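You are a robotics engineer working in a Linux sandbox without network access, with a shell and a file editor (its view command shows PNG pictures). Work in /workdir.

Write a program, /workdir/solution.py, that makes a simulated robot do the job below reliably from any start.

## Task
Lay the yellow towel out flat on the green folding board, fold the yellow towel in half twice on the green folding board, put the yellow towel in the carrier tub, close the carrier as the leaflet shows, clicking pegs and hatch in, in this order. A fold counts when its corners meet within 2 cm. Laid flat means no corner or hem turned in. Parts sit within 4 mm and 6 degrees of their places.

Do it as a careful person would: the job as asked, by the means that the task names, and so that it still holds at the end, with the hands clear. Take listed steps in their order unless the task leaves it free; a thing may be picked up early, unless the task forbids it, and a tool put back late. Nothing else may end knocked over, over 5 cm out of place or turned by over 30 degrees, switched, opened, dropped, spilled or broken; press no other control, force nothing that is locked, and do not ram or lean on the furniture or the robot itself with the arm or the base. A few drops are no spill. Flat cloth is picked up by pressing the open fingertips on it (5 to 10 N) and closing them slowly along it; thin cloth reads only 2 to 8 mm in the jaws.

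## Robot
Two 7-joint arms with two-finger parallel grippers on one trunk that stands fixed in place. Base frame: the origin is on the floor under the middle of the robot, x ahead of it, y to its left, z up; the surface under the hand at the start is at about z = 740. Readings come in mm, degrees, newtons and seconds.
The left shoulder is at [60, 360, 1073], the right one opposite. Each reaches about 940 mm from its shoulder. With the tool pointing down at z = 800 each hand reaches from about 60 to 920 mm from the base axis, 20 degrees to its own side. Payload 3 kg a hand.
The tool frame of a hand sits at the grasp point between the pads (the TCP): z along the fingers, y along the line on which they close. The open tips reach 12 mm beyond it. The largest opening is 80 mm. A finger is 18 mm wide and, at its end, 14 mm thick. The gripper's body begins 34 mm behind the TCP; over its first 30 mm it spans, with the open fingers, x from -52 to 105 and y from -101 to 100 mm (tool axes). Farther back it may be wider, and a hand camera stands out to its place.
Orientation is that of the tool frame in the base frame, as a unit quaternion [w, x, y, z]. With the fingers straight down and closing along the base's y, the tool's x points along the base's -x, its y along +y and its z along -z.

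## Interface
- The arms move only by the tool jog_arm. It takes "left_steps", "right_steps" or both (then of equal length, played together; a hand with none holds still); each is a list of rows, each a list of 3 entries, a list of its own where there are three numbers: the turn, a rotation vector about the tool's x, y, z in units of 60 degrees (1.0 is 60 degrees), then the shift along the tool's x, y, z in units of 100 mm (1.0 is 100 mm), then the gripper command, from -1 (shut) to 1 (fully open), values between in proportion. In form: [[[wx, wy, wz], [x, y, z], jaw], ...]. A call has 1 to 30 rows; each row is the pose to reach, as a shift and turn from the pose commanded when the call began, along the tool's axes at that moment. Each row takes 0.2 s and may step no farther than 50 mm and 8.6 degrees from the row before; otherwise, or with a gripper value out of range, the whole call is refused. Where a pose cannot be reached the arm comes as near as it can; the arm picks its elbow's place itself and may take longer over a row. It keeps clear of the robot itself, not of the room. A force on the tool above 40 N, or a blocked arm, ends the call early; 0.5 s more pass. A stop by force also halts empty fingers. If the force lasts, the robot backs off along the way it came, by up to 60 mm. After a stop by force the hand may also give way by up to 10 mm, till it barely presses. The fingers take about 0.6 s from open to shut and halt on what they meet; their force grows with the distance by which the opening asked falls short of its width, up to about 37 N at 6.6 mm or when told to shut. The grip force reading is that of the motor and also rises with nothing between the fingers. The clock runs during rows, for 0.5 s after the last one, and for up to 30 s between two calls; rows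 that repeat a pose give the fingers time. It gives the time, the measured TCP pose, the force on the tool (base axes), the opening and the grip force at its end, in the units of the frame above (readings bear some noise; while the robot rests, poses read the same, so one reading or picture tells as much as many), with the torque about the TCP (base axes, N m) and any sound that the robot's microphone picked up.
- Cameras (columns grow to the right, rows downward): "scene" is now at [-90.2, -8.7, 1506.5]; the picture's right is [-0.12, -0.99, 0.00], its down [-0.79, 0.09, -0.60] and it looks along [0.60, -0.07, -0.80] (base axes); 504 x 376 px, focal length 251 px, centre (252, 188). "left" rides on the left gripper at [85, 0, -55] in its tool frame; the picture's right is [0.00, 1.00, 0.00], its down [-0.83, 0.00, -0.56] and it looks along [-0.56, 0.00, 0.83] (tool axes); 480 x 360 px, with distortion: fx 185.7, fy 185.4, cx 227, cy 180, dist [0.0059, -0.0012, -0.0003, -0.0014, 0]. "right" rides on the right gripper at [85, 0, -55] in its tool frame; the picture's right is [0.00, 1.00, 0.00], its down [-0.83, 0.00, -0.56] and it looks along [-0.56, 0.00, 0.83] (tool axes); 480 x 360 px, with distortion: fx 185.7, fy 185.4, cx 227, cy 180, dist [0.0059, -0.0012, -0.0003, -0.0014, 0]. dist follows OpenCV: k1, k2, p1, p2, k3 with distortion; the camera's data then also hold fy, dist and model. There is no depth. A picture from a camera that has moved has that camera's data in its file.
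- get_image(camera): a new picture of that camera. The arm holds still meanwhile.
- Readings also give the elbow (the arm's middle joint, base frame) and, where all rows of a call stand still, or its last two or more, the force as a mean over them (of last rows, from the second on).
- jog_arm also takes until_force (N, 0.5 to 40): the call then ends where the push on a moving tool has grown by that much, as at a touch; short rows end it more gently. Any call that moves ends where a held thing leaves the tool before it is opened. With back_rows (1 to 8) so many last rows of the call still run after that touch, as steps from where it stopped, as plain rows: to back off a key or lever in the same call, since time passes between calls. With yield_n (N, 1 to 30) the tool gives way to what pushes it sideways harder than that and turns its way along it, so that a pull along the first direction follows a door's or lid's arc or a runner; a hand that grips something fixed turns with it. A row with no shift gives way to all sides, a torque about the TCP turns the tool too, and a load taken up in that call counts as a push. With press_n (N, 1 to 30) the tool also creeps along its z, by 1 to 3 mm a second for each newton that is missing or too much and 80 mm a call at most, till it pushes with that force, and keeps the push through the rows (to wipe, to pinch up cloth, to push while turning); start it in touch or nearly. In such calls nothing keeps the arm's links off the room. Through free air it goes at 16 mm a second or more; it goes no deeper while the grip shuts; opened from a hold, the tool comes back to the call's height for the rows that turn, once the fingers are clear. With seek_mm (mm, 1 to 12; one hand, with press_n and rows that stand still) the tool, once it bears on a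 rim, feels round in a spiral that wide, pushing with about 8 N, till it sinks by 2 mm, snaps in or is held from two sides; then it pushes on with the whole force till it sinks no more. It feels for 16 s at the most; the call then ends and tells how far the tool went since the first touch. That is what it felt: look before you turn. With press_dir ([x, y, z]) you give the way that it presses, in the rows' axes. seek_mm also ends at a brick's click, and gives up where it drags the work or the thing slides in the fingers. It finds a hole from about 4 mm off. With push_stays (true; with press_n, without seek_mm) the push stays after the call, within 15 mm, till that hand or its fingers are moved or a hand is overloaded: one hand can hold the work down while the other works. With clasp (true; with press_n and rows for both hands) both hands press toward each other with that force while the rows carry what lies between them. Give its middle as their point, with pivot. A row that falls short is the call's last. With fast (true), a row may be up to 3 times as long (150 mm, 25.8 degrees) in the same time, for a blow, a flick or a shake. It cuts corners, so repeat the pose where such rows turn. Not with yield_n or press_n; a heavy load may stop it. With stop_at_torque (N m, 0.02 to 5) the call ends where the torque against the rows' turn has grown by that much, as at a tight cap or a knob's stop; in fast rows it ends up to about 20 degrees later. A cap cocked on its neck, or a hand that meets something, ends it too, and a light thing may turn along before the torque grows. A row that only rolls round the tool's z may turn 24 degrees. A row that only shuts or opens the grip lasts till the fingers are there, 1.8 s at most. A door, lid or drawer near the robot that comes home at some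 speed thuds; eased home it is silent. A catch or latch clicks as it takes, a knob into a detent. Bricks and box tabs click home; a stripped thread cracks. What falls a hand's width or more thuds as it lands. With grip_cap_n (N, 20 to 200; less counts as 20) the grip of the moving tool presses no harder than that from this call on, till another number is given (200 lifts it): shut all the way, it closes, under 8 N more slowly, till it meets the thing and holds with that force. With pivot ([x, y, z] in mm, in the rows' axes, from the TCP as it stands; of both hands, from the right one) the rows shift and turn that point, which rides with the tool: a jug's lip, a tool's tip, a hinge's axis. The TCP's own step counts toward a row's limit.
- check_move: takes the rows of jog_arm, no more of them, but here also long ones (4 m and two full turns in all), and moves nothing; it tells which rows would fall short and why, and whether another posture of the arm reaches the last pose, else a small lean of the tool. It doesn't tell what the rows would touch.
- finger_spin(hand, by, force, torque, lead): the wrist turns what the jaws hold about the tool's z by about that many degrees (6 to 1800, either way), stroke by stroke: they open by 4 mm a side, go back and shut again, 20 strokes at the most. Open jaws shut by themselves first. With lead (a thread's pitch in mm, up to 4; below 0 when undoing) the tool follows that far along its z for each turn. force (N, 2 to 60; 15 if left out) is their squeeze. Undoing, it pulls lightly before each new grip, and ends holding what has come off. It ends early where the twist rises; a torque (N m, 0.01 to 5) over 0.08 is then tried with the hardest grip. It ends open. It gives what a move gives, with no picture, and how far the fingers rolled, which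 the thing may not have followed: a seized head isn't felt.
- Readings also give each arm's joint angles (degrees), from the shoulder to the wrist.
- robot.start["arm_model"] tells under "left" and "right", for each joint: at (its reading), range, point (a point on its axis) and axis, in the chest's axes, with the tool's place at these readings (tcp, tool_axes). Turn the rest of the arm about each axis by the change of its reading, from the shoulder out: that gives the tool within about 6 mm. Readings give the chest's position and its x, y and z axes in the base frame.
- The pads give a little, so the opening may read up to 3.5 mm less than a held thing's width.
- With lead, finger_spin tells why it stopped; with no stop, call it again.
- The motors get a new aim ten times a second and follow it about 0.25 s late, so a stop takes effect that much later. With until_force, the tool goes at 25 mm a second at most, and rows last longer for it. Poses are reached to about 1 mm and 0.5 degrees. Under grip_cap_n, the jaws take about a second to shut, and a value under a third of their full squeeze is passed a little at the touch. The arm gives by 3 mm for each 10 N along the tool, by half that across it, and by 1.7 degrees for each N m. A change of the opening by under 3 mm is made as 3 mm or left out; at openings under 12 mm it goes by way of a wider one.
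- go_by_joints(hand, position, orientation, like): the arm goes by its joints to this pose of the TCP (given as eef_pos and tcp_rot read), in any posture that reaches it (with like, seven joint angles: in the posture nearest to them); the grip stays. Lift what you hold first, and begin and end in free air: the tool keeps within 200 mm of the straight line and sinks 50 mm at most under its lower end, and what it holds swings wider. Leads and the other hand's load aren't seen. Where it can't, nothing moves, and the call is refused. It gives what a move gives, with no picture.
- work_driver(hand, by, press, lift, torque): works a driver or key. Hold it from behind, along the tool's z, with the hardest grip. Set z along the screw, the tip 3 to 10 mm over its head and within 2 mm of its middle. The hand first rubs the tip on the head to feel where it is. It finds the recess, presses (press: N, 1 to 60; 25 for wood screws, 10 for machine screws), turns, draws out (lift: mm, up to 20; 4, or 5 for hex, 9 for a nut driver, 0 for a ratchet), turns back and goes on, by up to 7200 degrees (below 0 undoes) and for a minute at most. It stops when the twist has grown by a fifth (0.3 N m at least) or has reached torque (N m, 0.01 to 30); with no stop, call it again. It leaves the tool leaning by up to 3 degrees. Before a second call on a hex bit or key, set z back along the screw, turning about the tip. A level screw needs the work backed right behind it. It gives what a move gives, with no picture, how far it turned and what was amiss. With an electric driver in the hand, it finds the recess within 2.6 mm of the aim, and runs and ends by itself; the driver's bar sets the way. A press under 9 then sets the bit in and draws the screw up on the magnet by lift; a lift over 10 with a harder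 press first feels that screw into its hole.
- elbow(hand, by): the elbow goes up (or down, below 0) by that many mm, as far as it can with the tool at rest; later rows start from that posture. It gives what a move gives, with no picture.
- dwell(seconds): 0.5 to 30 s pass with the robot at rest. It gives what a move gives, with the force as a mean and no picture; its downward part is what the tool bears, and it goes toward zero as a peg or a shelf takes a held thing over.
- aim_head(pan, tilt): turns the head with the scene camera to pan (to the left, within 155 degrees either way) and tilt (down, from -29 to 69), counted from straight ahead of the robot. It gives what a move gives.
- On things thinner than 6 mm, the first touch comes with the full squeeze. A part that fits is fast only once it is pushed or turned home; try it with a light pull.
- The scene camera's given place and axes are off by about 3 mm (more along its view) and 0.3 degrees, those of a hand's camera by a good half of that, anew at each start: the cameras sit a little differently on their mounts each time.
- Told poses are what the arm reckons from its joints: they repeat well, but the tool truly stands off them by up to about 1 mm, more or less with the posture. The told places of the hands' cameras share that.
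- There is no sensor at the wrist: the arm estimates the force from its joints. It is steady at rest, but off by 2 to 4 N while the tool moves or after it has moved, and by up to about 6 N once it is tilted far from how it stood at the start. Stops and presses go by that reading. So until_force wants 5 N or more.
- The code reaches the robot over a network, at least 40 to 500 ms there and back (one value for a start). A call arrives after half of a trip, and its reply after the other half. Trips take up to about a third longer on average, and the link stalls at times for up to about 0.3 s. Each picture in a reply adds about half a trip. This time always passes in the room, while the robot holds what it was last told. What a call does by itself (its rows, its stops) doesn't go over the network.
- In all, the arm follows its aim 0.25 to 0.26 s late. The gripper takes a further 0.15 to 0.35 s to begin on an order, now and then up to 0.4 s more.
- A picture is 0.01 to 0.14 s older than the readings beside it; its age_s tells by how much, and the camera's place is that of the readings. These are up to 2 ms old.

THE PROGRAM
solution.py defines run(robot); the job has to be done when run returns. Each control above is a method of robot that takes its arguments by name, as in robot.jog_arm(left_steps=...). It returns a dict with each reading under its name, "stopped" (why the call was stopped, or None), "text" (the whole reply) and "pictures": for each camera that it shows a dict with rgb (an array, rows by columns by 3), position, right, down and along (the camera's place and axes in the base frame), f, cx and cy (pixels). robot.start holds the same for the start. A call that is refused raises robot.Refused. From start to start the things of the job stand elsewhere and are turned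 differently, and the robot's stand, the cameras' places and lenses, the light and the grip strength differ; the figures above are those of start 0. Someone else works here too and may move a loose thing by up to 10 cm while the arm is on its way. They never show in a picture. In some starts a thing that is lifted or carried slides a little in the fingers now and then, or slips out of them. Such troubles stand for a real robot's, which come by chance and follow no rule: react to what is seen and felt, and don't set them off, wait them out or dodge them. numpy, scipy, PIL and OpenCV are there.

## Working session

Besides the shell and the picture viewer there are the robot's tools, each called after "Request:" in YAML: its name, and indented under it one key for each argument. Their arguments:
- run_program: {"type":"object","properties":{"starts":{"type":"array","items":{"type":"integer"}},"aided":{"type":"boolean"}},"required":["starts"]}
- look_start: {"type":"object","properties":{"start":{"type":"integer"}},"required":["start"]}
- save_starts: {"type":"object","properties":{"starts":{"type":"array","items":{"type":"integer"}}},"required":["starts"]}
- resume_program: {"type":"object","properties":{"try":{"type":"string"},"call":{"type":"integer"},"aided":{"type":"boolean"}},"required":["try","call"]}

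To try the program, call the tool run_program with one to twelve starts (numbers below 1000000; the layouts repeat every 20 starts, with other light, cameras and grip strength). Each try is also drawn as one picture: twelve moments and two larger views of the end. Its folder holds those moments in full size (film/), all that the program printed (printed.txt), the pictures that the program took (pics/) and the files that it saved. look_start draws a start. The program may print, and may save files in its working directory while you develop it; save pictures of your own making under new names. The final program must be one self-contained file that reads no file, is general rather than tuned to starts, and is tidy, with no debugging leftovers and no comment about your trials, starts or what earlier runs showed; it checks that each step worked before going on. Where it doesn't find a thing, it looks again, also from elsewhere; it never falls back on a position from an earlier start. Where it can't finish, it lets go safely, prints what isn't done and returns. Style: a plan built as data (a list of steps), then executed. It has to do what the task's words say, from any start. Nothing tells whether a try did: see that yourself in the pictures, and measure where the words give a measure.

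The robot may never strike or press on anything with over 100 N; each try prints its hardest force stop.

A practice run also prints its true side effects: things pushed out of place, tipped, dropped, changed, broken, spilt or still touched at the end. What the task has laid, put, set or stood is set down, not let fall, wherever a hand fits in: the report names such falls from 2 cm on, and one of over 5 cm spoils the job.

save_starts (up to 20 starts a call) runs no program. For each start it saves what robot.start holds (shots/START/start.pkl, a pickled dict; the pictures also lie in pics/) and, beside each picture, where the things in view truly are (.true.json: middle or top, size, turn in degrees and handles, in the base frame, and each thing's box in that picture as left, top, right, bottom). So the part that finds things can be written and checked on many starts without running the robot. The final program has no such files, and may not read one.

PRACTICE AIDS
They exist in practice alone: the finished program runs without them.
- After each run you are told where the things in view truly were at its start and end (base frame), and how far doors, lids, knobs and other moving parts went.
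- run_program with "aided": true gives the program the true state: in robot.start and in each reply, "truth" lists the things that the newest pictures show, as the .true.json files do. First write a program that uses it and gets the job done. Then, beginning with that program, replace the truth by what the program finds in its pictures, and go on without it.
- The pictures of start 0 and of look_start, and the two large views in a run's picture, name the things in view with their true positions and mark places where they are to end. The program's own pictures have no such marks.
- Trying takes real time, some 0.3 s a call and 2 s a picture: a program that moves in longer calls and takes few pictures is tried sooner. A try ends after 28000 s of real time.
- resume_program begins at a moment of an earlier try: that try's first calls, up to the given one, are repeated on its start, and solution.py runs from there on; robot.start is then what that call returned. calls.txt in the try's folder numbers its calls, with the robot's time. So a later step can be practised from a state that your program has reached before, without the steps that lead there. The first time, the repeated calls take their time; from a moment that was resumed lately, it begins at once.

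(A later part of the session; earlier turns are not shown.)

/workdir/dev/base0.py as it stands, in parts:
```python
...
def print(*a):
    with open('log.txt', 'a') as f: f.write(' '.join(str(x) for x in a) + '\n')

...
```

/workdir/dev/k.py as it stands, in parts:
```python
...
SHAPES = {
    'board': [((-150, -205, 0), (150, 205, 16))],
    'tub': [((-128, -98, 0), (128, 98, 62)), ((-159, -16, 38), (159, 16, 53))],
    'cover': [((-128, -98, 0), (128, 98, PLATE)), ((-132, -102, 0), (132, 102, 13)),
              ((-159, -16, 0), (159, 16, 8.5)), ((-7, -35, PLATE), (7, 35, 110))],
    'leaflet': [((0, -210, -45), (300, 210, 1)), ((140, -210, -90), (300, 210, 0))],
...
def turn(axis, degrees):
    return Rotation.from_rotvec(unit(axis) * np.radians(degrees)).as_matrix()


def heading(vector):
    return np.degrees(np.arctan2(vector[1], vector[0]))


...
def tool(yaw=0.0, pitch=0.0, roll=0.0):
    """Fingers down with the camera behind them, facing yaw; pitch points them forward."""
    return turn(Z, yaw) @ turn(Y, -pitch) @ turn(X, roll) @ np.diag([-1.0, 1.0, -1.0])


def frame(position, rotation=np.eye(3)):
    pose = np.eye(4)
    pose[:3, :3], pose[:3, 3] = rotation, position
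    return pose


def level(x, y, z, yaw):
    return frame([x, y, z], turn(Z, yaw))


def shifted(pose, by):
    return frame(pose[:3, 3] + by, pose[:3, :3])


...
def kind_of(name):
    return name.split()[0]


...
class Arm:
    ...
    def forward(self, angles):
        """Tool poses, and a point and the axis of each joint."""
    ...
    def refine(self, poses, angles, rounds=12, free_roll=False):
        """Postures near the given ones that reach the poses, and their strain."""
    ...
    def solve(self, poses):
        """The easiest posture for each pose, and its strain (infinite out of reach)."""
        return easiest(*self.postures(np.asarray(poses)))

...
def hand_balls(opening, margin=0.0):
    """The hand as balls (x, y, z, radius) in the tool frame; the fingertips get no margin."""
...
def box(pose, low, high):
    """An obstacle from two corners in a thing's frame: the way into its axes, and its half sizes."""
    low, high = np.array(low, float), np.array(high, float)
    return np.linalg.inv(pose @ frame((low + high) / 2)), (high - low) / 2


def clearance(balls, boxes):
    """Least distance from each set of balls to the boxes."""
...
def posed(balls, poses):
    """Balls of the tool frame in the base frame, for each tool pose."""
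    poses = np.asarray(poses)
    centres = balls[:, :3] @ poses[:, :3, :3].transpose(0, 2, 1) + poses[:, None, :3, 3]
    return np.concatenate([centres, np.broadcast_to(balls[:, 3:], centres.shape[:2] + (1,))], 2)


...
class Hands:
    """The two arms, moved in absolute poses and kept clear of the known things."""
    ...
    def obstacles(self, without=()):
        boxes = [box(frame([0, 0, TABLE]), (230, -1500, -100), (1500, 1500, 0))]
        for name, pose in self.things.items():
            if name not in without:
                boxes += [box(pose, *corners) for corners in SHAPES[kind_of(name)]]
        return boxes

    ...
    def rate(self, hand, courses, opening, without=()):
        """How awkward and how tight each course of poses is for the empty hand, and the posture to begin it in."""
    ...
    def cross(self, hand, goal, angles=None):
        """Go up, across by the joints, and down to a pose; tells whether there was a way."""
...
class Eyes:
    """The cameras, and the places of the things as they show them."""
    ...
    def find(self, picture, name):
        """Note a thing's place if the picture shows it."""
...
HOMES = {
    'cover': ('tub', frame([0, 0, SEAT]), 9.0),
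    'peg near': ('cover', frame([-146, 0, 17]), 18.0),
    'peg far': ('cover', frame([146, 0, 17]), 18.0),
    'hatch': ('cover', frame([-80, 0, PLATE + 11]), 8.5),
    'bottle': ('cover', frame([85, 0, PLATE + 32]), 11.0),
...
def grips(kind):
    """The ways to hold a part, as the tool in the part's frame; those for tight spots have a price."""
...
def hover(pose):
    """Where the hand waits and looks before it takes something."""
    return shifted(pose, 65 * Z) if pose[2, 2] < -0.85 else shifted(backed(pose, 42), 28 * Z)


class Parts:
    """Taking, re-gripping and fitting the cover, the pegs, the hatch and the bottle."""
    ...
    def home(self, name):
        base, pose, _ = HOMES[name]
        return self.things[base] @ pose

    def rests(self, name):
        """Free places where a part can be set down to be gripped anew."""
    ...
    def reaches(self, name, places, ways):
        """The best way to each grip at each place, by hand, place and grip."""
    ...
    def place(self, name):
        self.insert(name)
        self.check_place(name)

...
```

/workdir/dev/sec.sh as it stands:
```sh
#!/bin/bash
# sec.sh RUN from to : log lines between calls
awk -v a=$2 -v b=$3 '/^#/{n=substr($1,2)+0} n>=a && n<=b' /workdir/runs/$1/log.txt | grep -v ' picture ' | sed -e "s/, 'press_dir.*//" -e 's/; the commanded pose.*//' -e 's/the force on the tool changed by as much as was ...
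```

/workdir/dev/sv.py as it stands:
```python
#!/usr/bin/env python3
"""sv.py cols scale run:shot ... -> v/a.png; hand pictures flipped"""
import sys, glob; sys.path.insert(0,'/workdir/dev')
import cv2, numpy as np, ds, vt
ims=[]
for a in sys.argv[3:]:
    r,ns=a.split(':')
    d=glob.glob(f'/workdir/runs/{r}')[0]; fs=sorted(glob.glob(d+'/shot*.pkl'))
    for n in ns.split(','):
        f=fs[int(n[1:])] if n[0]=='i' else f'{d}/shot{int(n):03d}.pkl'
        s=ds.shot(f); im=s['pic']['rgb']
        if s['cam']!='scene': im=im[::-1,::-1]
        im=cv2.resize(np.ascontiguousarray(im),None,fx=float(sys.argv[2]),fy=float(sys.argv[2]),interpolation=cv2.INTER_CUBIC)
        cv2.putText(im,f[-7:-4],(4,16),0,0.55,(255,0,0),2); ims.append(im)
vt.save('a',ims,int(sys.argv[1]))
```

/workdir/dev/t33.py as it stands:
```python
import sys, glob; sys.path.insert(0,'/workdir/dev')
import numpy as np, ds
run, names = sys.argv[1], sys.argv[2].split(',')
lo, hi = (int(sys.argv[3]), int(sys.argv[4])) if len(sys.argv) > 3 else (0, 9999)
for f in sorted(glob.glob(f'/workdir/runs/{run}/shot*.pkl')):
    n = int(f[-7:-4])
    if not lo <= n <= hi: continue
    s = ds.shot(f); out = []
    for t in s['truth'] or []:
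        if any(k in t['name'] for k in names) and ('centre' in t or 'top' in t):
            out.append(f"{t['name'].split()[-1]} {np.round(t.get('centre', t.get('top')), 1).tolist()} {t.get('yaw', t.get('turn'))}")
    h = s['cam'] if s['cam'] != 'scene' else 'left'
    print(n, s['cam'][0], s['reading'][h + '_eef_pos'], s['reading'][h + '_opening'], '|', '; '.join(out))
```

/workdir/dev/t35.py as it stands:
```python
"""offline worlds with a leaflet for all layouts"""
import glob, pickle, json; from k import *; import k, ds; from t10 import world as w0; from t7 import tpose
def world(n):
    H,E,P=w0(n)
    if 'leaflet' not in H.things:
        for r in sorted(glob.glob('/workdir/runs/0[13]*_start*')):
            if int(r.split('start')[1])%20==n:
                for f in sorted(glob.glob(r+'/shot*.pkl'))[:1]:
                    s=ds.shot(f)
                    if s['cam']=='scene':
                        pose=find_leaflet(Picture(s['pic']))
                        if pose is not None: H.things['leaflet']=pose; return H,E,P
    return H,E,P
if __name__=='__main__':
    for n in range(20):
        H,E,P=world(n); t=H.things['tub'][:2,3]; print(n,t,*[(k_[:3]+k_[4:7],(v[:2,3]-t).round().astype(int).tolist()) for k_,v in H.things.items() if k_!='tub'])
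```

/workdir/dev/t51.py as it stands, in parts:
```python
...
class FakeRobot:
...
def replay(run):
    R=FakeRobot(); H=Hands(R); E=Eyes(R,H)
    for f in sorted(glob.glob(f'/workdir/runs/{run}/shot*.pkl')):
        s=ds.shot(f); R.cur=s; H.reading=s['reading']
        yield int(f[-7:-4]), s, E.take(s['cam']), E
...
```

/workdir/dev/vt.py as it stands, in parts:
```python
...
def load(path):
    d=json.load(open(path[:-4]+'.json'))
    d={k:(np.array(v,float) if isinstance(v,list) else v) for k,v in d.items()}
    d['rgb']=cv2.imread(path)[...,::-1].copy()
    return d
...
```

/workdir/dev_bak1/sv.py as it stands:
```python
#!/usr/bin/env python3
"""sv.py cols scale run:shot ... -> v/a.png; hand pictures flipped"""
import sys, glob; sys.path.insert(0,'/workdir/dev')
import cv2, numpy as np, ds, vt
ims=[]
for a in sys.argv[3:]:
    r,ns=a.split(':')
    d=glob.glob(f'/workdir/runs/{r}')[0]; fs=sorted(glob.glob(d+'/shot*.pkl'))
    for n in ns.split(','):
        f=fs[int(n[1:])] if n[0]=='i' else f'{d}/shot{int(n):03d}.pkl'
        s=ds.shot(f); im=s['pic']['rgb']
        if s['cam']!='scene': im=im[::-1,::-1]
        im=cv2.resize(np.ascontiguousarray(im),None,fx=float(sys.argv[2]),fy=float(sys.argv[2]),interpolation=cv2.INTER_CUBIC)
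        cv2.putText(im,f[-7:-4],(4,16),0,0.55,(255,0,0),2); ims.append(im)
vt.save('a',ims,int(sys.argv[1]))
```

```bash
cd /workdir/dev; cat t10.py; cat > t55.py <<'EOF'
from t51 import *
R=FakeRobot(); H=Hands(R); A=H.arms['left']
def jac(q):
    T,p,a=A.forward(q[None]); T,p,a=T[0],p[0],a[0]
    return T,np.vstack([np.cross(a,T[:3,3]-p).T/1000,a.T])
def sim(q,dz,n=40,W=np.ones(7)):
    q=np.array(q,float); T0,_=jac(q); sv=[]
    for i in range(n):
        G=shifted(T0,dz*(i+1)/n*Z)
        for _ in range(3):
            T,J=jac(q); e=np.r_[(G-T)[:3,3]/1000,Rotation.from_matrix(G[:3,:3]@T[:3,:3].T).as_rotvec()]
            q=q+np.degrees(W*(J.T@np.linalg.solve(J*W@J.T+1e-7*np.eye(6),e)))
        sv.append(np.linalg.svd(J)[1][-1])
    return q.round().astype(int), round(min(sv),3)
cases=[([18,4,-37,140,-154,-20,-41],-51,[-10,9,-15,147,-121,-12,-80]),([-10,9,-15,147,-121,-12,-80],-38,[-45,16,22,145,-131,-3,-74]),
([-71,-10,43,152,-136,-23,-66],-68,[-78,5,50,154,-131,-8,-76]),([-78,5,50,154,-131,-8,-76],-34,[-78,15,49,154,-135,1,-77]),
([61,-18,-26,160,149,-30,61],-69,[57,-5,-20,163,142,-14,73]),([57,-5,-20,163,142,-14,73],-37,[-55,-10,102,170,116,1,112]),
([-55,-11,103,170,116,2,113],59,[18,-8,11,160,164,-18,43]),
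([-64,-17,49,154,-147,-29,-42],-69,[-108,-5,94,155,-148,-15,-42]),([-108,-5,94,155,-148,-15,-42],-31,[-162,-4,140,163,-112,-7,-88]),
([-60,-20,28,161,-148,-30,-60],-69,[-54,-6,20,165,-140,-14,-73]),([-54,-6,20,165,-140,-14,-73],-26,[-18,-1,-24,170,-113,-8,-108]),
([12,35,20,103,-12,17,-186],-102,[16,46,14,100,-14,9,-186]),([62,23,6,106,-29,47,-93],-103,[64,33,2,107,-33,37,-88])]
if __name__=='__main__':
  for q,dz,o in cases: print(q,dz,'obs',o,'sim',*sim(q,dz))
EOF
python3 t55.py
```

```text
import pickle,json,time,sys
from k import *; from t7 import tpose
class R: pass
def world(n):
    r=R(); r.start=pickle.load(open(f'/workdir/shots/{n}/start.pkl','rb')); H=Hands(r); E=Eyes(r,H); T={}
    for c in ('scene','left','right'):
        t=json.load(open(f'/workdir/shots/{n}/pics/000_{c}.true.json')); t=t['things'] if isinstance(t,dict) else t
        for x in t:
            if 'centre' in x and all(span(x['centre'],y['centre'])>5 for y in T.get(x['name'],[])): T.setdefault(x['name'],[]).append(x)
    for k,nm in (('tub','carrier tub'),('cover','carrier cover'),('board','green folding board'),('peg-block','peg block'),('bottle-block','bottle block')):
        if nm in T: t=T[nm][0]; H.things[k]=level(*t['centre'][:2],TABLE,wrap(t['yaw']+90*('block' not in k),360 if k=='cover' else 180))
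    p=Picture(r.start['pictures']['scene'])
    if 'leaflet' in T: t=T['leaflet'][0]; H.things['leaflet']=level(*t['centre'][:2],TABLE,t['yaw']+90)@frame([-90,0,0],turn(Y,28-90))
    else:
        from ds import dataset
        for m,D in dataset():
            if m%20==n: H.things['leaflet']=find_leaflet(Picture(D['scene']['pic']))
    for k in ('peg-block','bottle-block'):
        if k not in H.things: E.find(p,k)
    H.things['hatch']=tpose('hatch',T['feeding hatch'][0]); H.things['bottle']=tpose('bottle',T['drinking bottle'][0])
    H.things['peg near'],H.things['peg far']=[tpose('peg',t) for t in T['cover peg']]
    return H,E,Parts(H,E)
if __name__=='__main__':
  import k; k.log=lambda *a:None
  for n in range(20):
    H,E,P=world(n); t=time.time(); print(n,'L' if 'leaflet' in H.things else '-',end=' ')
    for name in HOMES:
        for leg in range(4):
            try: m=P.plan(name)
            except Trouble: print(name[:1]+name[4:5],'FAIL',end=' '); break
            print('%s%s%.1f/%.1f%s'%(m.hand[0].upper(),'>' if m.goal is not None else ':',m.take.cost,m.put.cost,'e'*(m.grip.width==35)+'n'*(m.grip.opening-m.grip.width<10)+('r%d'%np.degrees(abs(m.take.pose[2,1])) if abs(m.take.pose[2,1])>.05 else '')),end=' ')
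            if m.goal is None: break
            H.things[name]=m.goal
        H.things[name]=P.home(name); print('|',end=' ')
    print('%.0fs'%(time.time()-t))
[18, 4, -37, 140, -154, -20, -41] -51 obs [-10, 9, -15, 147, -121, -12, -80] sim [ -12    9  -14  148 -121  -12  -82] 0.019
[-10, 9, -15, 147, -121, -12, -80] -38 obs [-45, 16, 22, 145, -131, -3, -74] sim [ -47   17   23  145 -130   -3  -74] 0.016
[-71, -10, 43, 152, -136, -23, -66] -68 obs [-78, 5, 50, 154, -131, -8, -76] sim [ -60   -2   32  174  -45  -14 -161] 0.006
[-78, 5, 50, 154, -131, -8, -76] -34 obs [-78, 15, 49, 154, -135, 1, -77] sim [ -78   15   49  154 -134    1  -77] 0.025
[61, -18, -26, 160, 149, -30, 61] -69 obs [57, -5, -20, 163, 142, -14, 73] sim [ 57  -4 -20 163 142 -15  73] 0.042
[57, -5, -20, 163, 142, -14, 73] -37 obs [-55, -10, 102, 170, 116, 1, 112] sim [-47 -14  97 172 112   6 120] 0.003
[-55, -11, 103, 170, 116, 2, 113] 59 obs [18, -8, 11, 160, 164, -18, 43] sim [-11  -9  33 159 182 -17  20] 0.01
[-64, -17, 49, 154, -147, -29, -42] -69 obs [-108, -5, 94, 155, -148, -15, -42] sim [-108   -5   95  155 -151  -14  -38] 0.015
[-108, -5, 94, 155, -148, -15, -42] -31 obs [-162, -4, 140, 163, -112, -7, -88] sim [-179   -4  157  162 -119   -7  -80] 0.004
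[-60, -20, 28, 161, -148, -30, -60] -69 obs [-54, -6, 20, 165, -140, -14, -73] sim [ -56   -6   22  164 -142  -14  -71] 0.042
[-54, -6, 20, 165, -140, -14, -73] -26 obs [-18, -1, -24, 170, -113, -8, -108] sim [  27   -5  -70  172 -114   -4 -110] 0.004
[12, 35, 20, 103, -12, 17, -186] -102 obs [16, 46, 14, 100, -14, 9, -186] sim [  16   46   15  100  -15    8 -185] 0.17
[62, 23, 6, 106, -29, 47, -93] -103 obs [64, 33, 2, 107, -33, 37, -88] sim [ 64  33   3 107 -34  37 -87] 0.18
```

```bash
cd /workdir/dev; cat > t56.py <<'EOF'
from t35 import *
def sig(A,q):
    T,p,a=A.forward(q); J=np.concatenate([np.cross(a,T[:,None,:3,3]-p)/1000,a],2)
    return np.linalg.svd(J,compute_uv=False)[:,-1]
rng=np.random.default_rng(0)
for n in range(20):
    H,E,P=world(n); H.things['cover']=P.home('cover'); home=P.home('peg near'); print(n,home[:2,3].round(),end=' ')
    for lean in (0,6,12,20):
        best=(99,)
        for hand in HANDS:
            A=H.arms[hand]
            for flip in (0,180):
                pose=home@frame([-4,0,9.4],turn(Y,-lean)@tool(flip))
                q=rng.uniform(A.low,A.high,(500,7)); q[:,3]=rng.uniform(60,165,500); q[:,1]=rng.uniform(-30,60,500)
                lo,hi=A.low.copy(),A.high.copy()
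                q,c=A.refine(np.tile(pose,(500,1,1)),q,3)
                for _ in range(12): q,c=A.refine(np.tile(pose,(500,1,1)),q,3)
                q=q[np.isfinite(c)]; c=c[np.isfinite(c)]
                if not len(q): continue
                q2,c2=q,c
                for _ in range(3): q2,c2=A.refine(np.tile(shifted(pose,45*Z),(len(q),1,1)),q2,3)
                s=np.minimum(sig(A,q),sig(A,q2)); cc=np.maximum(c,c2)+0.5*(0.04/s)**2
                i=cc.argmin()
                if cc[i]<best[0]: best=(cc[i],hand[0],q[i],s[i])
        print('| %d:'%lean,*(('%.1f'%best[0],best[1],'J2,4,5,6=',best[2][[1,3,4,5]].round().astype(int).tolist(),'%.3f'%best[3]) if len(best)>1 else '-'),end=' ')
    print()
EOF
python3 t56.py 2>&1 | sed 's/J2,4,5,6= //g; s/, /,/g'
```

```text
0 [302. 328.] | 0: 1.1 r [81,76,-77,76] 0.131 | 6: 4.5 l [-8,165,125,-12] 0.022 | 12: 4.2 l [4,164,150,-3] 0.023 | 20: - 
1 [402. 278.] | 0: 0.0 r [49,83,0,48] 0.132 | 6: 0.0 r [48,86,-5,44] 0.139 | 12: 0.0 r [47,88,-11,40] 0.144 | 20: 0.0 r [46,91,-18,36] 0.149 
2 [452. 428.] | 0: 0.7 l [68,149,-87,66] 0.180 | 6: 1.0 l [69,152,-94,62] 0.172 | 12: 1.2 l [56,154,-97,46] 0.132 | 20: 1.1 l [15,142,143,-4] 0.044 
3 [352. 228.] | 0: 0.0 r [38,103,0,39] 0.172 | 6: 0.0 r [37,105,-6,36] 0.176 | 12: 0.0 r [37,107,-13,32] 0.178 | 20: 0.0 r [37,108,-24,30] 0.176 
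4 [402. 278.] | 0: 0.0 r [49,83,0,48] 0.132 | 6: 0.0 r [48,86,-5,44] 0.139 | 12: 0.0 r [47,88,-10,40] 0.144 | 20: 0.0 r [46,91,-18,36] 0.149 
5 [452. 428.] | 0: 0.7 l [66,149,-86,65] 0.176 | 6: 1.0 l [66,152,-93,59] 0.165 | 12: 1.2 l [60,154,-98,49] 0.140 | 20: 1.1 l [15,142,142,-4] 0.043 
6 [402. 228.] | 0: 0.0 r [41,96,1,42] 0.160 | 6: 0.0 r [40,99,-6,38] 0.165 | 12: 0.0 r [40,101,-12,34] 0.169 | 20: 0.0 r [40,103,-21,30] 0.170 
7 [402. 428.] | 0: 1.5 l [-77,158,-93,75] 0.175 | 6: 2.0 l [73,160,-98,67] 0.157 | 12: 1.5 l [15,148,131,-12] 0.043 | 20: 2.2 l [18,159,118,15] 0.034 
8 [302. 428.] | 0: 3.0 l [19,158,129,-22] 0.052 | 6: 3.6 l [12,165,118,-14] 0.032 | 12: 3.3 l [6,162,-149,-4] 0.029 | 20: - 
9 [302. 278.] | 0: 0.2 r [53,93,-43,52] 0.152 | 6: 0.5 r [63,93,-67,62] 0.159 | 12: 1.2 r [69,93,-81,71] 0.166 | 20: 5.2 l [-14,165,161,3] 0.033 
10 [352. 278.] | 0: 0.0 r [45,90,-2,45] 0.147 | 6: 0.1 r [45,92,-19,43] 0.152 | 12: 0.1 r [46,93,-38,44] 0.155 | 20: 0.3 r [53,92,-66,55] 0.158 
11 [352. 328.] | 0: 0.1 r [58,73,-30,56] 0.112 | 6: 0.3 r [64,74,-54,62] 0.119 | 12: 0.7 r [72,75,-75,70] 0.127 | 20: 3.4 l [4,159,-158,3] 0.033 
12 [452. 378.] | 0: 0.8 l [72,150,89,70] 0.186 | 6: 1.0 l [66,153,-94,60] 0.164 | 12: 1.3 l [55,155,-98,46] 0.128 | 20: 1.3 l [14,143,144,-3] 0.034 
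13 [302. 328.] | 0: 1.1 r [78,76,-73,74] 0.130 | 6: 4.4 l [-8,162,-135,-11] 0.025 | 12: 4.1 l [4,164,150,-3] 0.023 | 20: - 
14 [402. 428.] | 0: 1.5 l [-75,158,-92,73] 0.172 | 6: 2.0 l [72,160,-98,65] 0.154 | 12: 1.5 l [15,147,133,-12] 0.044 | 20: 2.3 l [17,159,118,14] 0.033 
15 [302. 228.] | 0: 0.0 r [35,108,-6,37] 0.181 | 6: 0.0 r [35,109,-20,35] 0.184 | 12: 0.1 r [36,109,-37,37] 0.185 | 20: 0.3 r [40,108,-60,45] 0.181 
16 [352. 228.] | 0: 0.0 r [38,103,1,39] 0.172 | 6: 0.0 r [37,105,-7,36] 0.176 | 12: 0.0 r [37,107,-13,32] 0.178 | 20: 0.0 r [37,108,-23,30] 0.176 
17 [302. 328.] | 0: 1.1 r [81,76,-77,76] 0.131 | 6: 4.0 l [9,165,-124,-12] 0.025 | 12: 4.3 l [4,164,151,-3] 0.022 | 20: - 
18 [352. 378.] | 0: 0.9 r [78,46,-53,73] 0.054 | 6: 1.5 r [81,51,-71,76] 0.068 | 12: 2.7 l [6,164,-113,-1] 0.038 | 20: 4.9 l [-16,164,-138,9] 0.020 
19 [402. 278.] | 0: 0.0 r [49,83,-1,48] 0.132 | 6: 0.0 r [47,86,-6,44] 0.139 | 12: 0.0 r [47,89,-11,40] 0.145 | 20: 0.0 r [46,91,-19,36] 0.149 
```

```bash
cd /workdir/dev; cat > t57.py <<'EOF'
from t35 import *
def sig(A,q):
    T,p,a=A.forward(q); J=np.concatenate([np.cross(a,T[:,None,:3,3]-p)/1000,a],2)
    return np.linalg.svd(J,compute_uv=False)[:,-1]
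rng=np.random.default_rng(0)
for n in (0,2,7,8,9,12,18):
    H,E,P=world(n); H.things['cover']=P.home('cover'); home=P.home('peg near'); print(n,home[:2,3].round())
    for lean in (3,):
        for hand in HANDS:
            A=H.arms[hand]; sols=[]
            for flip in (0,180):
                pose=home@frame([-5,0,9.4],turn(Y,-lean)@tool(flip))
                q=rng.uniform(A.low,A.high,(800,7)); q[:,3]=rng.uniform(60,165,800); q[:,1]=rng.uniform(-30,80,800)
                for _ in range(13): q,c=A.refine(np.tile(pose,(800,1,1)),q,3)
                q=q[np.isfinite(c)]; c=c[np.isfinite(c)]
                if not len(q): continue
                q2,c2=q,c
                for _ in range(3): q2,c2=A.refine(np.tile(shifted(pose,45*Z),(len(q),1,1)),q2,3)
                s=np.minimum(sig(A,q),sig(A,q2)); cc=np.maximum(c,c2)+0.5*(0.04/s)**2
                el=A.forward(q)[1][:,3]
                sols+=[(cc[i],flip,q[i],s[i],el[i]) for i in range(len(q)) if cc[i]<5]
            shown=[]
            for cc,flip,q,s,el in sorted(sols,key=lambda x:x[0]):
                if all(np.linalg.norm(el-e)>150 or abs(q[4]-q5)>100 for e,q5 in shown):
                    shown.append((el,q[4])); print('   ',hand[0],flip,'%.1f'%cc,q.round().astype(int).tolist(),'%.3f'%s,'elbow',el.round().astype(int).tolist())
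EOF
python3 t57.py 2>&1 | sed 's/, /,/g'
```

```text
0 [302. 328.]
    l 180 3.1 [133,-14,-109,163,125,-17,76] 0.038 elbow [185,381,1374]
    l 180 3.1 [-114,-15,106,163,-124,-17,-61] 0.040 elbow [174,299,1373]
2 [452. 428.]
    l 0 0.8 [-105,69,80,151,-90,64,44] 0.176 elbow [59,671,1174]
    l 0 0.8 [84,65,-79,151,89,62,-65] 0.168 elbow [170,77,1193]
    l 180 0.9 [-97,41,73,152,-76,39,-139] 0.107 elbow [109,593,1296]
    l 0 1.0 [74,35,-71,152,72,34,-60] 0.090 elbow [190,187,1318]
    l 0 1.0 [-11,8,1,159,2,11,-12] 0.148 elbow [182,382,1375]
    l 0 2.0 [-91,-93,98,151,101,87,-63] 0.203 elbow [147,46,1047]
    l 0 2.5 [-110,97,82,151,-102,90,42] 0.199 elbow [30,681,1024]
7 [402. 428.]
    l 0 1.7 [-117,77,81,159,-96,73,43] 0.169 elbow [-7,675,1129]
    l 0 1.7 [93,77,-81,159,97,73,-67] 0.169 elbow [125,46,1133]
    l 180 1.8 [69,-49,-101,159,-85,46,-137] 0.113 elbow [47,620,1270]
    l 0 1.9 [-93,-46,101,159,84,44,-67] 0.108 elbow [153,128,1283]
    l 0 2.4 [79,-22,-107,161,-66,22,35] 0.055 elbow [111,514,1357]
    l 0 2.5 [-104,-19,108,162,64,20,-57] 0.048 elbow [168,257,1364]
    l 0 2.6 [-48,25,46,140,137,-26,-146] 0.100 elbow [226,457,1337]
    l 180 2.6 [19,23,-40,139,-142,-25,-53] 0.102 elbow [249,351,1340]
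8 [302. 428.]
    l 180 3.0 [110,-15,-112,160,130,-17,45] 0.042 elbow [168,438,1371]
    l 180 3.1 [38,15,-70,162,-122,-19,-87] 0.043 elbow [194,353,1371]
9 [302. 278.]
    l 180 2.9 [75,16,-70,160,-127,-19,-45] 0.046 elbow [164,268,1369]
    l 180 3.0 [-32,15,66,160,125,-19,87] 0.041 elbow [196,355,1370]
    r 180 0.3 [28,59,53,93,-57,58,-79] 0.155 elbow [291,-163,1194]
    r 180 1.6 [15,92,86,91,-95,87,-73] 0.167 elbow [342,-197,1056]
12 [452. 378.]
    l 0 0.9 [93,69,-80,152,91,65,-57] 0.175 elbow [123,56,1173]
    l 180 0.9 [-99,71,80,152,-92,67,-128] 0.179 elbow [92,673,1162]
    l 0 1.0 [86,42,-74,152,78,40,-55] 0.109 elbow [155,139,1294]
    l 0 1.0 [-91,41,74,152,-77,39,49] 0.107 elbow [135,586,1296]
    l 180 1.2 [-3,7,0,160,1,10,-183] 0.142 elbow [181,366,1377]
    l 0 2.6 [-82,-96,98,152,103,90,-55] 0.196 elbow [97,39,1026]
18 [352. 378.]
    l 180 2.3 [-48,19,56,152,132,-21,52] 0.058 elbow [207,421,1358]
    l 180 2.4 [42,19,-58,152,-129,-22,-62] 0.059 elbow [214,316,1357]
    r 180 1.1 [44,81,61,49,-66,76,-92] 0.062 elbow [238,-87,1085]
```

```bash
cd /workdir; python3 dev/t33.py 037_start45 peg,bottle,leaf 0 330 | awk 'NR<4 || NR>40' | cut -c1-230 | head -20; dev/sec.sh 037_start45 292 316 120 | grep -v '^#.*\(go_\|jog\)'; python3 dev/sv.py 3 1.1 037_start45:i0,315,320
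```

```text
4 s [161.2, 959.8, 1080.5] 80.0 | bottle [777.0, 82.0, 757.0] -165.0; peg [819.0, 425.0, 750.0] -57.0; peg [803.0, -1.0, 750.0] -20.0
6 l [549.1, 230.3, 1045.7] 80.0 | bottle [777.0, 82.0, 757.0] -165.0; peg [803.0, -1.0, 750.0] -20.0; block [785.0, 313.0, 751.0] -90.0
9 r [549.3, -230.1, 1045.9] 80.0 | bottle [777.0, 82.0, 757.0] -165.0; block [789.0, -123.0, 757.0] -88.0
249 l [679.7, 366.3, 1046.6] 79.8 | bottle [777.0, 82.0, 757.0] -165.0; peg [819.0, 425.0, 750.0] -57.0; block [785.0, 313.0, 751.0] -90.0
252 l [827.9, 439.9, 844.4] 79.8 | bottle [777.0, 82.0, 757.0] -165.0; peg [819.0, 425.0, 750.0] -57.0; peg [803.0, -1.0, 750.0] -20.0; block [785.0, 313.0, 751.0] -90.0; leaflet [965.0, 27.0, 873.0] -92.0
256 l [819.6, 424.6, 821.1] 79.8 | bottle [777.0, 82.0, 757.0] -165.0; peg [819.0, 425.0, 750.0] -57.0; peg [803.0, -1.0, 750.0] -20.0; block [785.0, 313.0, 751.0] -90.0; leaflet [965.0, 27.0, 873.0] -92.0
269 l [647.6, 506.9, 970.9] 80.0 | bottle [777.0, 82.0, 757.0] -165.0; peg [634.0, 498.0, 876.0] -1.0; block [785.0, 313.0, 751.0] -90.0
271 l [636.9, 427.9, 1002.7] 80.0 | bottle [777.0, 82.0, 757.0] -165.0; peg [634.0, 498.0, 876.0] -1.0; peg [803.0, -1.0, 750.0] -20.0; block [785.0, 313.0, 751.0] -90.0
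274 l [634.2, 555.6, 922.9] 80.0 | bottle [777.0, 82.0, 757.0] -165.0; peg [634.0, 498.0, 876.0] -1.0; block [785.0, 313.0, 751.0] -90.0
287 l [447.7, 426.8, 858.7] 18.9 | bottle [777.0, 82.0, 757.0] -165.0; peg [451.0, 427.0, 841.0] -176.0; block [785.0, 313.0, 751.0] -90.0
296 s [159.5, 959.8, 1079.8] 40.0 | bottle [777.0, 82.0, 757.0] -165.0; peg [452.0, 427.0, 802.0] -175.0
299 l [548.8, 229.5, 1046.1] 80.0 | bottle [777.0, 82.0, 757.0] -165.0; peg [452.0, 427.0, 802.0] -175.0; block [785.0, 313.0, 751.0] -90.0
302 r [549.0, -230.1, 1046.0] 79.8 | bottle [777.0, 82.0, 757.0] -165.0; peg [452.0, 427.0, 802.0] -175.0; block [789.0, -123.0, 757.0] -88.0
305 l [679.1, 366.2, 1045.6] 80.0 | bottle [777.0, 82.0, 757.0] -165.0; block [785.0, 313.0, 751.0] -90.0
308 r [679.7, -365.1, 1045.8] 79.8 | bottle [777.0, 82.0, 757.0] -165.0; block [789.0, -123.0, 757.0] -88.0
312 l [689.3, 61.0, 1045.6] 80.0 | bottle [777.0, 82.0, 757.0] -165.0; peg [803.0, -1.0, 750.0] -20.0; leaflet [965.0, 27.0, 873.0] -92.0; block [789.0, -123.0, 757.0] -88.0; block [785.0, 313.0, 751.0] -90.0
315 l [796.0, 13.3, 844.4] 80.0 | bottle [777.0, 82.0, 757.0] -165.0; peg [803.0, -1.0, 750.0] -20.0; leaflet [965.0, 27.0, 873.0] -92.0; block [789.0, -123.0, 757.0] -88.0; block [785.0, 313.0, 751.0] -90.0
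320 l [795.2, 14.5, 846.3] 80.0 | bottle [777.0, 82.0, 757.0] -165.0; peg [803.0, -1.0, 750.0] -20.0; leaflet [965.0, 27.0, 873.0] -92.0; block [789.0, -123.0, 757.0] -88.0; block [785.0, 313.0, 751.0] -90.0
325 l [794.6, 15.4, 845.0] 80.0 | bottle [777.0, 82.0, 757.0] -165.0; peg [803.0, -1.0, 750.0] -20.0; leaflet [965.0, 27.0, 873.0] -92.0; block [789.0, -123.0, 757.0] -88.0; block [785.0, 313.0, 751.0] -90.0
330 l [795.6, 14.6, 845.1] 80.0 | bottle [777.0, 82.0, 757.0] -165.0; peg [803.0, -1.0, 750.0] -20.0; leaflet [965.0, 27.0, 873.0] -92.0; block [789.0, -123.0, 757.0] -88.0; block [785.0, 313.0, 751.0] -90.0
== click the far peg in 292
PLAN peg far direct inf best inf left home
TROUBLE Trouble('there is no way to take the peg far to its place') 
== click the far peg in 316
```

View /workdir/v/a.png

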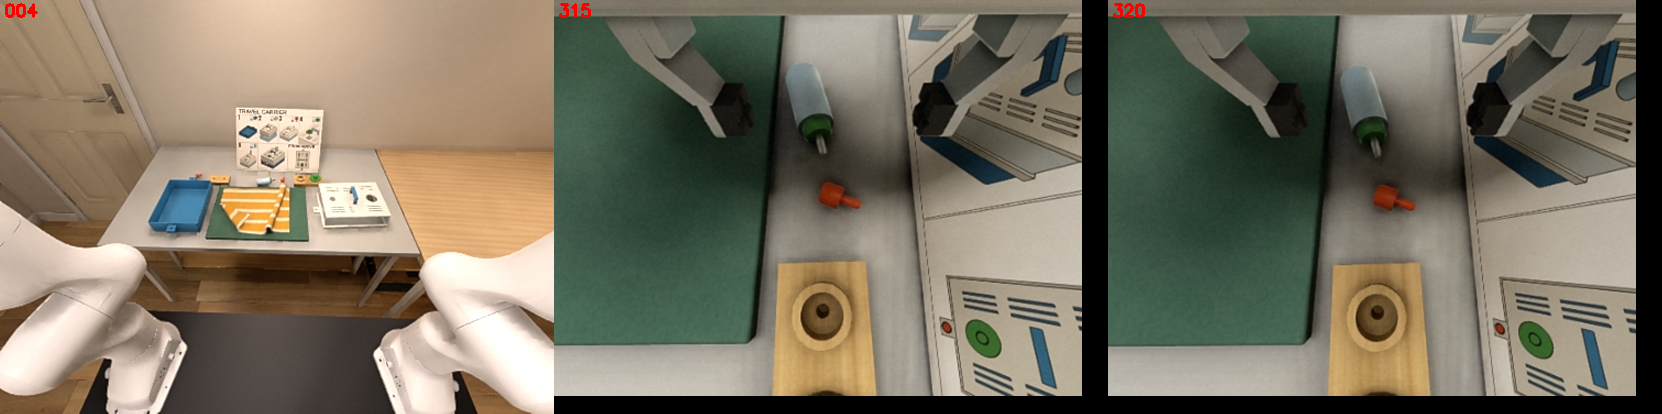

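```bash
cd /workdir/dev; cat > t58.py <<'EOF'
from t51 import *
for i,(n,s,pic,E) in enumerate(replay('037_start45')):
    if i<3:
        for name in ['leaflet', 'peg-block', 'bottle-block', *list(HOMES)[1:],'board','tub','cover']: E.find(pic,name)
    if n==271: E.things.pop('cover'); E.find(pic,'cover')
    if n in (312,315): print(E.find(pic,'peg far'))
    if n==315: break
H=E.hands; P=Parts(H,E); H.things['peg near']=P.home('peg near')
for k_,v in H.things.items(): print(k_,v[:3,3].round(),round(heading(v[:,0])),round(heading(-v[:,2])))
pickle.dump(H.things,open('/tmp/w45.pkl','wb'))
name='peg far'; ways=grips('peg'); places=[H.things[name],P.home(name),*P.rests(name)]
best=P.reaches(name,places,ways)
for where in range(len(places)):
    print(where,places[where][:3,3].round(),[(h[0],how,round(r.cost,1)) for (h,w,how),r in best.items() if w==where and np.isfinite(r.cost)][:9])
EOF
python3 t58.py | cut -c1-200 | sed 's/np.float64//g'
```

```text
True
True
leaflet [874.  29. 740.] -2 -2
peg-block [785. 314. 740.] -91 -180
hatch [ 807. -153.  760.] -36 -180
bottle [773.  94. 757.] -72 -72
board [588. 102. 740.] 0 -180
tub [598. 428. 740.] 1 -180
bottle-block [ 791. -126.  740.] -87 -180
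cover [598. 428. 793.] 1 -180
peg far [795.   3. 750.] -22 -22
peg near [452. 426. 810.] 1 -180
0 [795.   3. 750.] [('r', 42, (2.8)), ('r', 43, (2.8))]
1 [744. 429. 810.] [('l', 14, (0.0)), ('l', 16, (0.4)), ('l', 18, (1.5)), ('l', 24, (0.6)), ('l', 15, (0.0)), ('l', 17, (0.4)), ('l', 19, np
2 [588. 122. 766.] [('l', 0, (0.3)), ('l', 2, (0.0)), ('l', 4, (0.0)), ('l', 6, (0.0)), ('l', 8, (0.0)), ('l', 10, (0.0)), ('l', 12, np.floa
3 [588. 122. 766.] [('l', 0, (0.3)), ('l', 2, (0.1)), ('l', 4, (0.0)), ('l', 6, (0.0)), ('l', 8, (0.0)), ('l', 10, (0.0)), ('l', 12, np.floa
4 [588. 122. 766.] [('l', 0, (0.3)), ('l', 2, (0.1)), ('l', 4, (0.0)), ('l', 6, (0.0)), ('l', 8, (0.0)), ('l', 10, (0.0)), ('l', 12, np.floa
5 [588. 122. 766.] [('l', 0, (0.4)), ('l', 2, (0.1)), ('l', 4, (0.1)), ('l', 6, (0.1)), ('l', 8, (0.1)), ('l', 10, (0.3)), ('l', 12, np.floa
6 [588. 122. 766.] [('l', 0, (0.6)), ('l', 2, (0.3)), ('l', 4, (0.2)), ('l', 6, (0.2)), ('l', 8, (0.2)), ('l', 10, (0.1)), ('l', 12, np.floa
7 [588. 122. 766.] [('l', 0, (1.2)), ('l', 2, (0.4)), ('l', 4, (0.0)), ('l', 6, (0.0)), ('l', 8, (0.0)), ('l', 10, (0.0)), ('l', 12, np.floa
8 [588. 122. 766.] [('l', 0, (0.7)), ('l', 2, (0.1)), ('l', 4, (0.0)), ('l', 6, (0.0)), ('l', 8, (0.0)), ('l', 10, (0.0)), ('l', 12, np.floa
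9 [588. 122. 766.] [('l', 0, (0.5)), ('l', 2, (0.2)), ('l', 4, (0.0)), ('l', 6, (0.0)), ('l', 8, (0.0)), ('l', 10, (0.0)), ('l', 12, np.floa
10 [588. 122. 766.] [('l', 0, (0.4)), ('l', 2, (0.1)), ('l', 4, (0.0)), ('l', 6, (0.0)), ('l', 8, (0.0)), ('l', 10, (0.0)), ('l', 12, np.flo
11 [588. 122. 766.] [('l', 0, (0.3)), ('l', 2, (0.1)), ('l', 4, (0.0)), ('l', 6, (0.0)), ('l', 8, (0.0)), ('l', 10, (0.0)), ('l', 12, np.flo
12 [588. 122. 766.] [('l', 0, (0.3)), ('l', 2, (0.0)), ('l', 4, (0.0)), ('l', 6, (0.0)), ('l', 8, (0.0)), ('l', 10, (0.0)), ('l', 12, np.flo
13 [588. 122. 766.] [('l', 0, (0.3)), ('l', 2, (0.0)), ('l', 4, (0.0)), ('l', 6, (0.0)), ('l', 8, (0.0)), ('l', 10, (0.0)), ('l', 12, np.flo
14 [561. 348. 876.] [('l', 2, (0.8)), ('l', 4, (0.0)), ('l', 6, (0.0)), ('l', 8, (0.0)), ('l', 10, (0.4)), ('l', 12, (0.4)), ('l', 14, np.fl
15 [559. 506. 876.] [('l', 2, (0.8)), ('l', 4, (0.0)), ('l', 6, (0.0)), ('l', 8, (0.0)), ('l', 10, (0.0)), ('l', 12, (0.1)), ('l', 14, np.fl
16 [636. 349. 876.] [('l', 2, (0.8)), ('l', 4, (0.0)), ('l', 6, (0.0)), ('l', 8, (0.0)), ('l', 10, (0.1)), ('l', 12, (0.4)), ('l', 14, np.fl
17 [634. 507. 876.] [('l', 2, (0.8)), ('l', 4, (0.0)), ('l', 6, (0.0)), ('l', 8, (0.0)), ('l', 10, (0.0)), ('l', 12, (0.1)), ('l', 14, np.fl
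18 [698. 350. 876.] [('l', 2, (0.8)), ('l', 4, (0.0)), ('l', 6, (0.0)), ('l', 8, (0.0)), ('l', 10, (0.0)), ('l', 12, (0.2)), ('l', 14, np.fl
19 [697. 508. 876.] [('l', 2, (0.7)), ('l', 4, (0.0)), ('l', 6, (0.0)), ('l', 8, (0.0)), ('l', 10, (0.0)), ('l', 12, (0.1)), ('l', 14, np.fl
```

```bash
cd /workdir/dev; cat > t59.py <<'EOF'
from t51 import *
R=FakeRobot(); H=Hands(R); E=Eyes(R,H); H.things.update(pickle.load(open('/tmp/w45.pkl','rb'))); P=Parts(H,E)
name='peg far'; place=H.things[name]
for how,g in enumerate(grips('peg')):
    for spin in range(0,360,9):
        pose=place@level(0,0,0,spin)@g.pose
        if abs(pose[2,1])<0.1 and pose[2,2]<-0.3:
            room={nm:clearance(posed(hand_balls(g.opening,2),[pose]),[box(p,*c) for c in SHAPES[kind_of(nm)]])[0] for nm,p in H.things.items() if nm!=name}
            room['table']=clearance(posed(hand_balls(g.opening,2),[pose]),H.obstacles()[:1])[0]
            m=min(room,key=room.get)
            if g.opening==g.width+9: print(how,spin,g.opening,pose[:3,2].round(2),pose[:3,0].round(1),m,round(room[m],1),[np.round(H.arms[h].solve([pose])[1][0],1) for h in HANDS],[np.round(H.rate(h,[[hover(pose),pose]],g.opening,[name])[0][0],1) for h in HANDS])
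EOF
python3 t59.py | sed 's/np.float64//g' | head -40
```

```text
1 0 29.0 [-0.66  0.26 -0.71] [-0.7  0.3  0.7] leaflet -42.8 [(inf), (inf)] [(inf), (inf)]
3 0 29.0 [-0.46  0.19 -0.87] [-0.8  0.3  0.5] table 1.9 [(inf), (inf)] [(inf), (inf)]
5 0 29.0 [-0.24  0.1  -0.97] [-0.9  0.4  0.3] table 1.7 [(inf), (inf)] [(inf), (inf)]
7 0 29.0 [ 0.  0. -1.] [-0.9  0.4  0. ] table 1.5 [(inf), (inf)] [(inf), (inf)]
9 0 29.0 [ 0.  0. -1.] [-0.9  0.4  0. ] table 4.5 [(inf), (inf)] [(inf), (inf)]
11 0 29.0 [ 0.24 -0.1  -0.97] [-0.9  0.4 -0.3] bottle 0.3 [(0.0), (0.3)] [(1.9), (2.2)]
13 0 29.0 [ 0.46 -0.19 -0.87] [-0.8  0.3 -0.5] board -7.8 [(0.0), (0.0)] [(inf), (inf)]
15 0 29.0 [ 0.87 -0.35 -0.34] [-0.3  0.1 -0.9] table -50.0 [(inf), (inf)] [(inf), (inf)]
25 180 29.0 [ 0.87 -0.35 -0.34] [ 0.3 -0.1  0.9] table -21.6 [(inf), (0.2)] [(inf), (inf)]
27 180 29.0 [ 0.46 -0.19 -0.87] [ 0.8 -0.3  0.5] bottle -2.7 [(0.0), (0.0)] [(inf), (inf)]
29 180 29.0 [ 0.24 -0.1  -0.97] [ 0.9 -0.4  0.3] bottle 0.3 [(0.0), (0.3)] [(1.9), (2.2)]
31 180 29.0 [ 0.  0. -1.] [ 0.9 -0.4  0. ] table 1.5 [(inf), (inf)] [(inf), (inf)]
33 180 29.0 [ 0.  0. -1.] [ 0.9 -0.4  0. ] table 4.5 [(inf), (inf)] [(inf), (inf)]
35 180 29.0 [-0.24  0.1  -0.97] [ 0.9 -0.4 -0.3] leaflet -16.8 [(inf), (inf)] [(inf), (inf)]
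37 180 29.0 [-0.46  0.19 -0.87] [ 0.8 -0.3 -0.5] leaflet -26.2 [(inf), (inf)] [(inf), (inf)]
39 180 29.0 [-0.66  0.26 -0.71] [ 0.7 -0.3 -0.7] leaflet -42.8 [(inf), (inf)] [(inf), (inf)]
41 0 44 [-0. -0. -1.] [ 0.4  0.9 -0. ] leaflet -3.1 [(inf), (inf)] [(inf), (inf)]
41 9 44 [-0.06 -0.15 -0.99] [ 0.4  0.9 -0.2] leaflet -6.4 [(inf), (inf)] [(inf), (inf)]
41 18 44 [-0.11 -0.29 -0.95] [ 0.4  0.9 -0.3] leaflet -10.0 [(inf), (inf)] [(inf), (inf)]
41 27 44 [-0.17 -0.42 -0.89] [ 0.3  0.8 -0.5] leaflet -14.6 [(inf), (inf)] [(inf), (inf)]
41 36 44 [-0.22 -0.55 -0.81] [ 0.3  0.8 -0.6] leaflet -19.8 [(inf), (inf)] [(inf), (inf)]
41 45 44 [-0.26 -0.66 -0.71] [ 0.3  0.7 -0.7] leaflet -25.1 [(inf), (inf)] [(inf), (inf)]
41 54 44 [-0.3  -0.75 -0.59] [ 0.2  0.5 -0.8] table -40.3 [(inf), (inf)] [(inf), (inf)]
41 63 44 [-0.33 -0.83 -0.45] [ 0.2  0.4 -0.9] table -53.6 [(inf), (inf)] [(inf), (inf)]
41 72 44 [-0.35 -0.88 -0.31] [ 0.1  0.3 -1. ] table -53.3 [(inf), (inf)] [(inf), (inf)]
41 288 44 [ 0.35  0.88 -0.31] [0.1 0.3 1. ] bottle-block -30.9 [(inf), (0.2)] [(inf), (inf)]
41 297 44 [ 0.33  0.83 -0.45] [0.2 0.4 0.9] bottle-block -18.7 [(inf), (0.3)] [(inf), (inf)]
41 306 44 [ 0.3   0.75 -0.59] [0.2 0.5 0.8] bottle-block -15.4 [(inf), (0.2)] [(inf), (inf)]
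41 315 44 [ 0.26  0.66 -0.71] [0.3 0.7 0.7] bottle-block -16.2 [(inf), (0.2)] [(inf), (inf)]
41 324 44 [ 0.22  0.55 -0.81] [0.3 0.8 0.6] bottle-block -5.1 [(inf), (0.1)] [(inf), (inf)]
41 333 44 [ 0.17  0.42 -0.89] [0.3 0.8 0.5] table -1.3 [(inf), (0.3)] [(inf), (2.2)]
41 342 44 [ 0.11  0.29 -0.95] [0.4 0.9 0.3] table -0.6 [(inf), (1.8)] [(inf), (3.2)]
41 351 44 [ 0.06  0.15 -0.99] [0.4 0.9 0.2] leaflet -0.3 [(inf), (inf)] [(inf), (inf)]
43 0 44 [-0. -0. -1.] [ 0.4  0.9 -0. ] leaflet -1.9 [(inf), (inf)] [(inf), (inf)]
43 9 44 [-0.06 -0.15 -0.99] [ 0.4  0.9 -0.2] leaflet -5.3 [(inf), (inf)] [(inf), (inf)]
43 18 44 [-0.11 -0.29 -0.95] [ 0.4  0.9 -0.3] leaflet -9.1 [(inf), (inf)] [(inf), (inf)]
43 27 44 [-0.17 -0.42 -0.89] [ 0.3  0.8 -0.5] leaflet -13.9 [(inf), (inf)] [(inf), (inf)]
43 36 44 [-0.22 -0.55 -0.81] [ 0.3  0.8 -0.6] leaflet -19.3 [(inf), (inf)] [(inf), (inf)]
43 45 44 [-0.26 -0.66 -0.71] [ 0.3  0.7 -0.7] leaflet -24.8 [(inf), (inf)] [(inf), (inf)]
43 54 44 [-0.3  -0.75 -0.59] [ 0.2  0.5 -0.8] table -38.9 [(inf), (inf)] [(inf), (inf)]
```

```bash
cd /workdir; awk '/== click the far peg/{p=1} p' runs/037_start48/log.txt | grep -v ' picture ' | sed -e 's/; the commanded pose.*//' -e 's/the force on the tool changed by as much as was asked/until/' | cut -c1-150 | sed -n '6,22p'; python3 dev/t33.py 037_start48 peg,block 275 300 | cut -c1-200 | tail -3; grep -i -e 'out of place' -e 'side eff' -e pushed runs/037_start48/*.txt | cut -c1-300 | head
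```

```text
#275 t541 jog l [297.1,427.5,862.1] F [0,-2,1] op 79.6 g 0 J [-39,-5,10,161,-154,-15,-53]  
== click the far peg in 275
#276 t542 jog l [296.6,426.9,930.5] F [0,-1,0] op 79.6 g 0 J [-42,-17,15,159,-160,-29,-44]  
#277 t545 go_ l [693.3,524.1,1025.7] F [0,-3,3] op 79.6 g 0 J [-21,11,6,120,-78,24,-24]  
#278 t548 go_ l [720.1,367.7,912.2] F [1,-2,0] op 79.6 g 0 J [3,40,-4,81,2,76,-2]  
#279 t549 jog l [720.4,369.1,845.1] F [0,-1,3] op 79.6 g 0 J [2,45,-4,82,3,70,-2]  
PLAN peg far direct inf best 2.4 left [546.2,504.2,876.] take z [0,0,-10] 0.0 put z [0,0,-10] 0.0 w 20.0 40.0
#281 t551 jog l [720.6,368.8,913.] F [1,2,1] op 79.6 g 0 J [2,40,-4,81,2,76,-2]  
#282 t553 go_ l [709.3,370.3,903.7] F [0,-1,2] op 79.6 g 0 J [5,29,-6,104,4,47,8]  
#283 t554 jog l [709.2,369.9,819.3] F [0,-2,3] op 79.6 g 0 J [4,38,-5,104,5,39,6]  
CORR peg far [-0.6,-0.4,0.] 1.8 83.7
#285 t556 jog l [709.2,369.9,817.6] F [0,-1,3] op 39.5 g 0 J [4,38,-5,104,5,38,5]  
#286 t557 jog l [709.6,369.6,815.6] F [1,-3,2] op 39.5 g 0 J [4,38,-5,103,5,39,5]  {'until_force': 12}
    | stopped in row 2 (left hand): until
TROUBLE Trouble("the left hand was stopped in row 2 (left hand): until
#287 t558 jog l [708.8,370.2,845.2] F [0,0,0] op 39.5 g 0 J [4,34,-5,105,4,41,6]  
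== click the far peg in 287
284 l [709.2, 369.9, 819.3] 79.6 | peg [702.0, 370.0, 750.0] -170.0; block [649.0, 310.0, 751.0] -99.0
292 l [721.3, 370.3, 844.5] 79.6 | peg [702.0, 370.0, 750.0] -170.0; block [649.0, 310.0, 751.0] -99.0
296 l [710.4, 370.2, 818.2] 79.6 | peg [702.0, 370.0, 750.0] -170.0; block [649.0, 310.0, 751.0] -99.0
```

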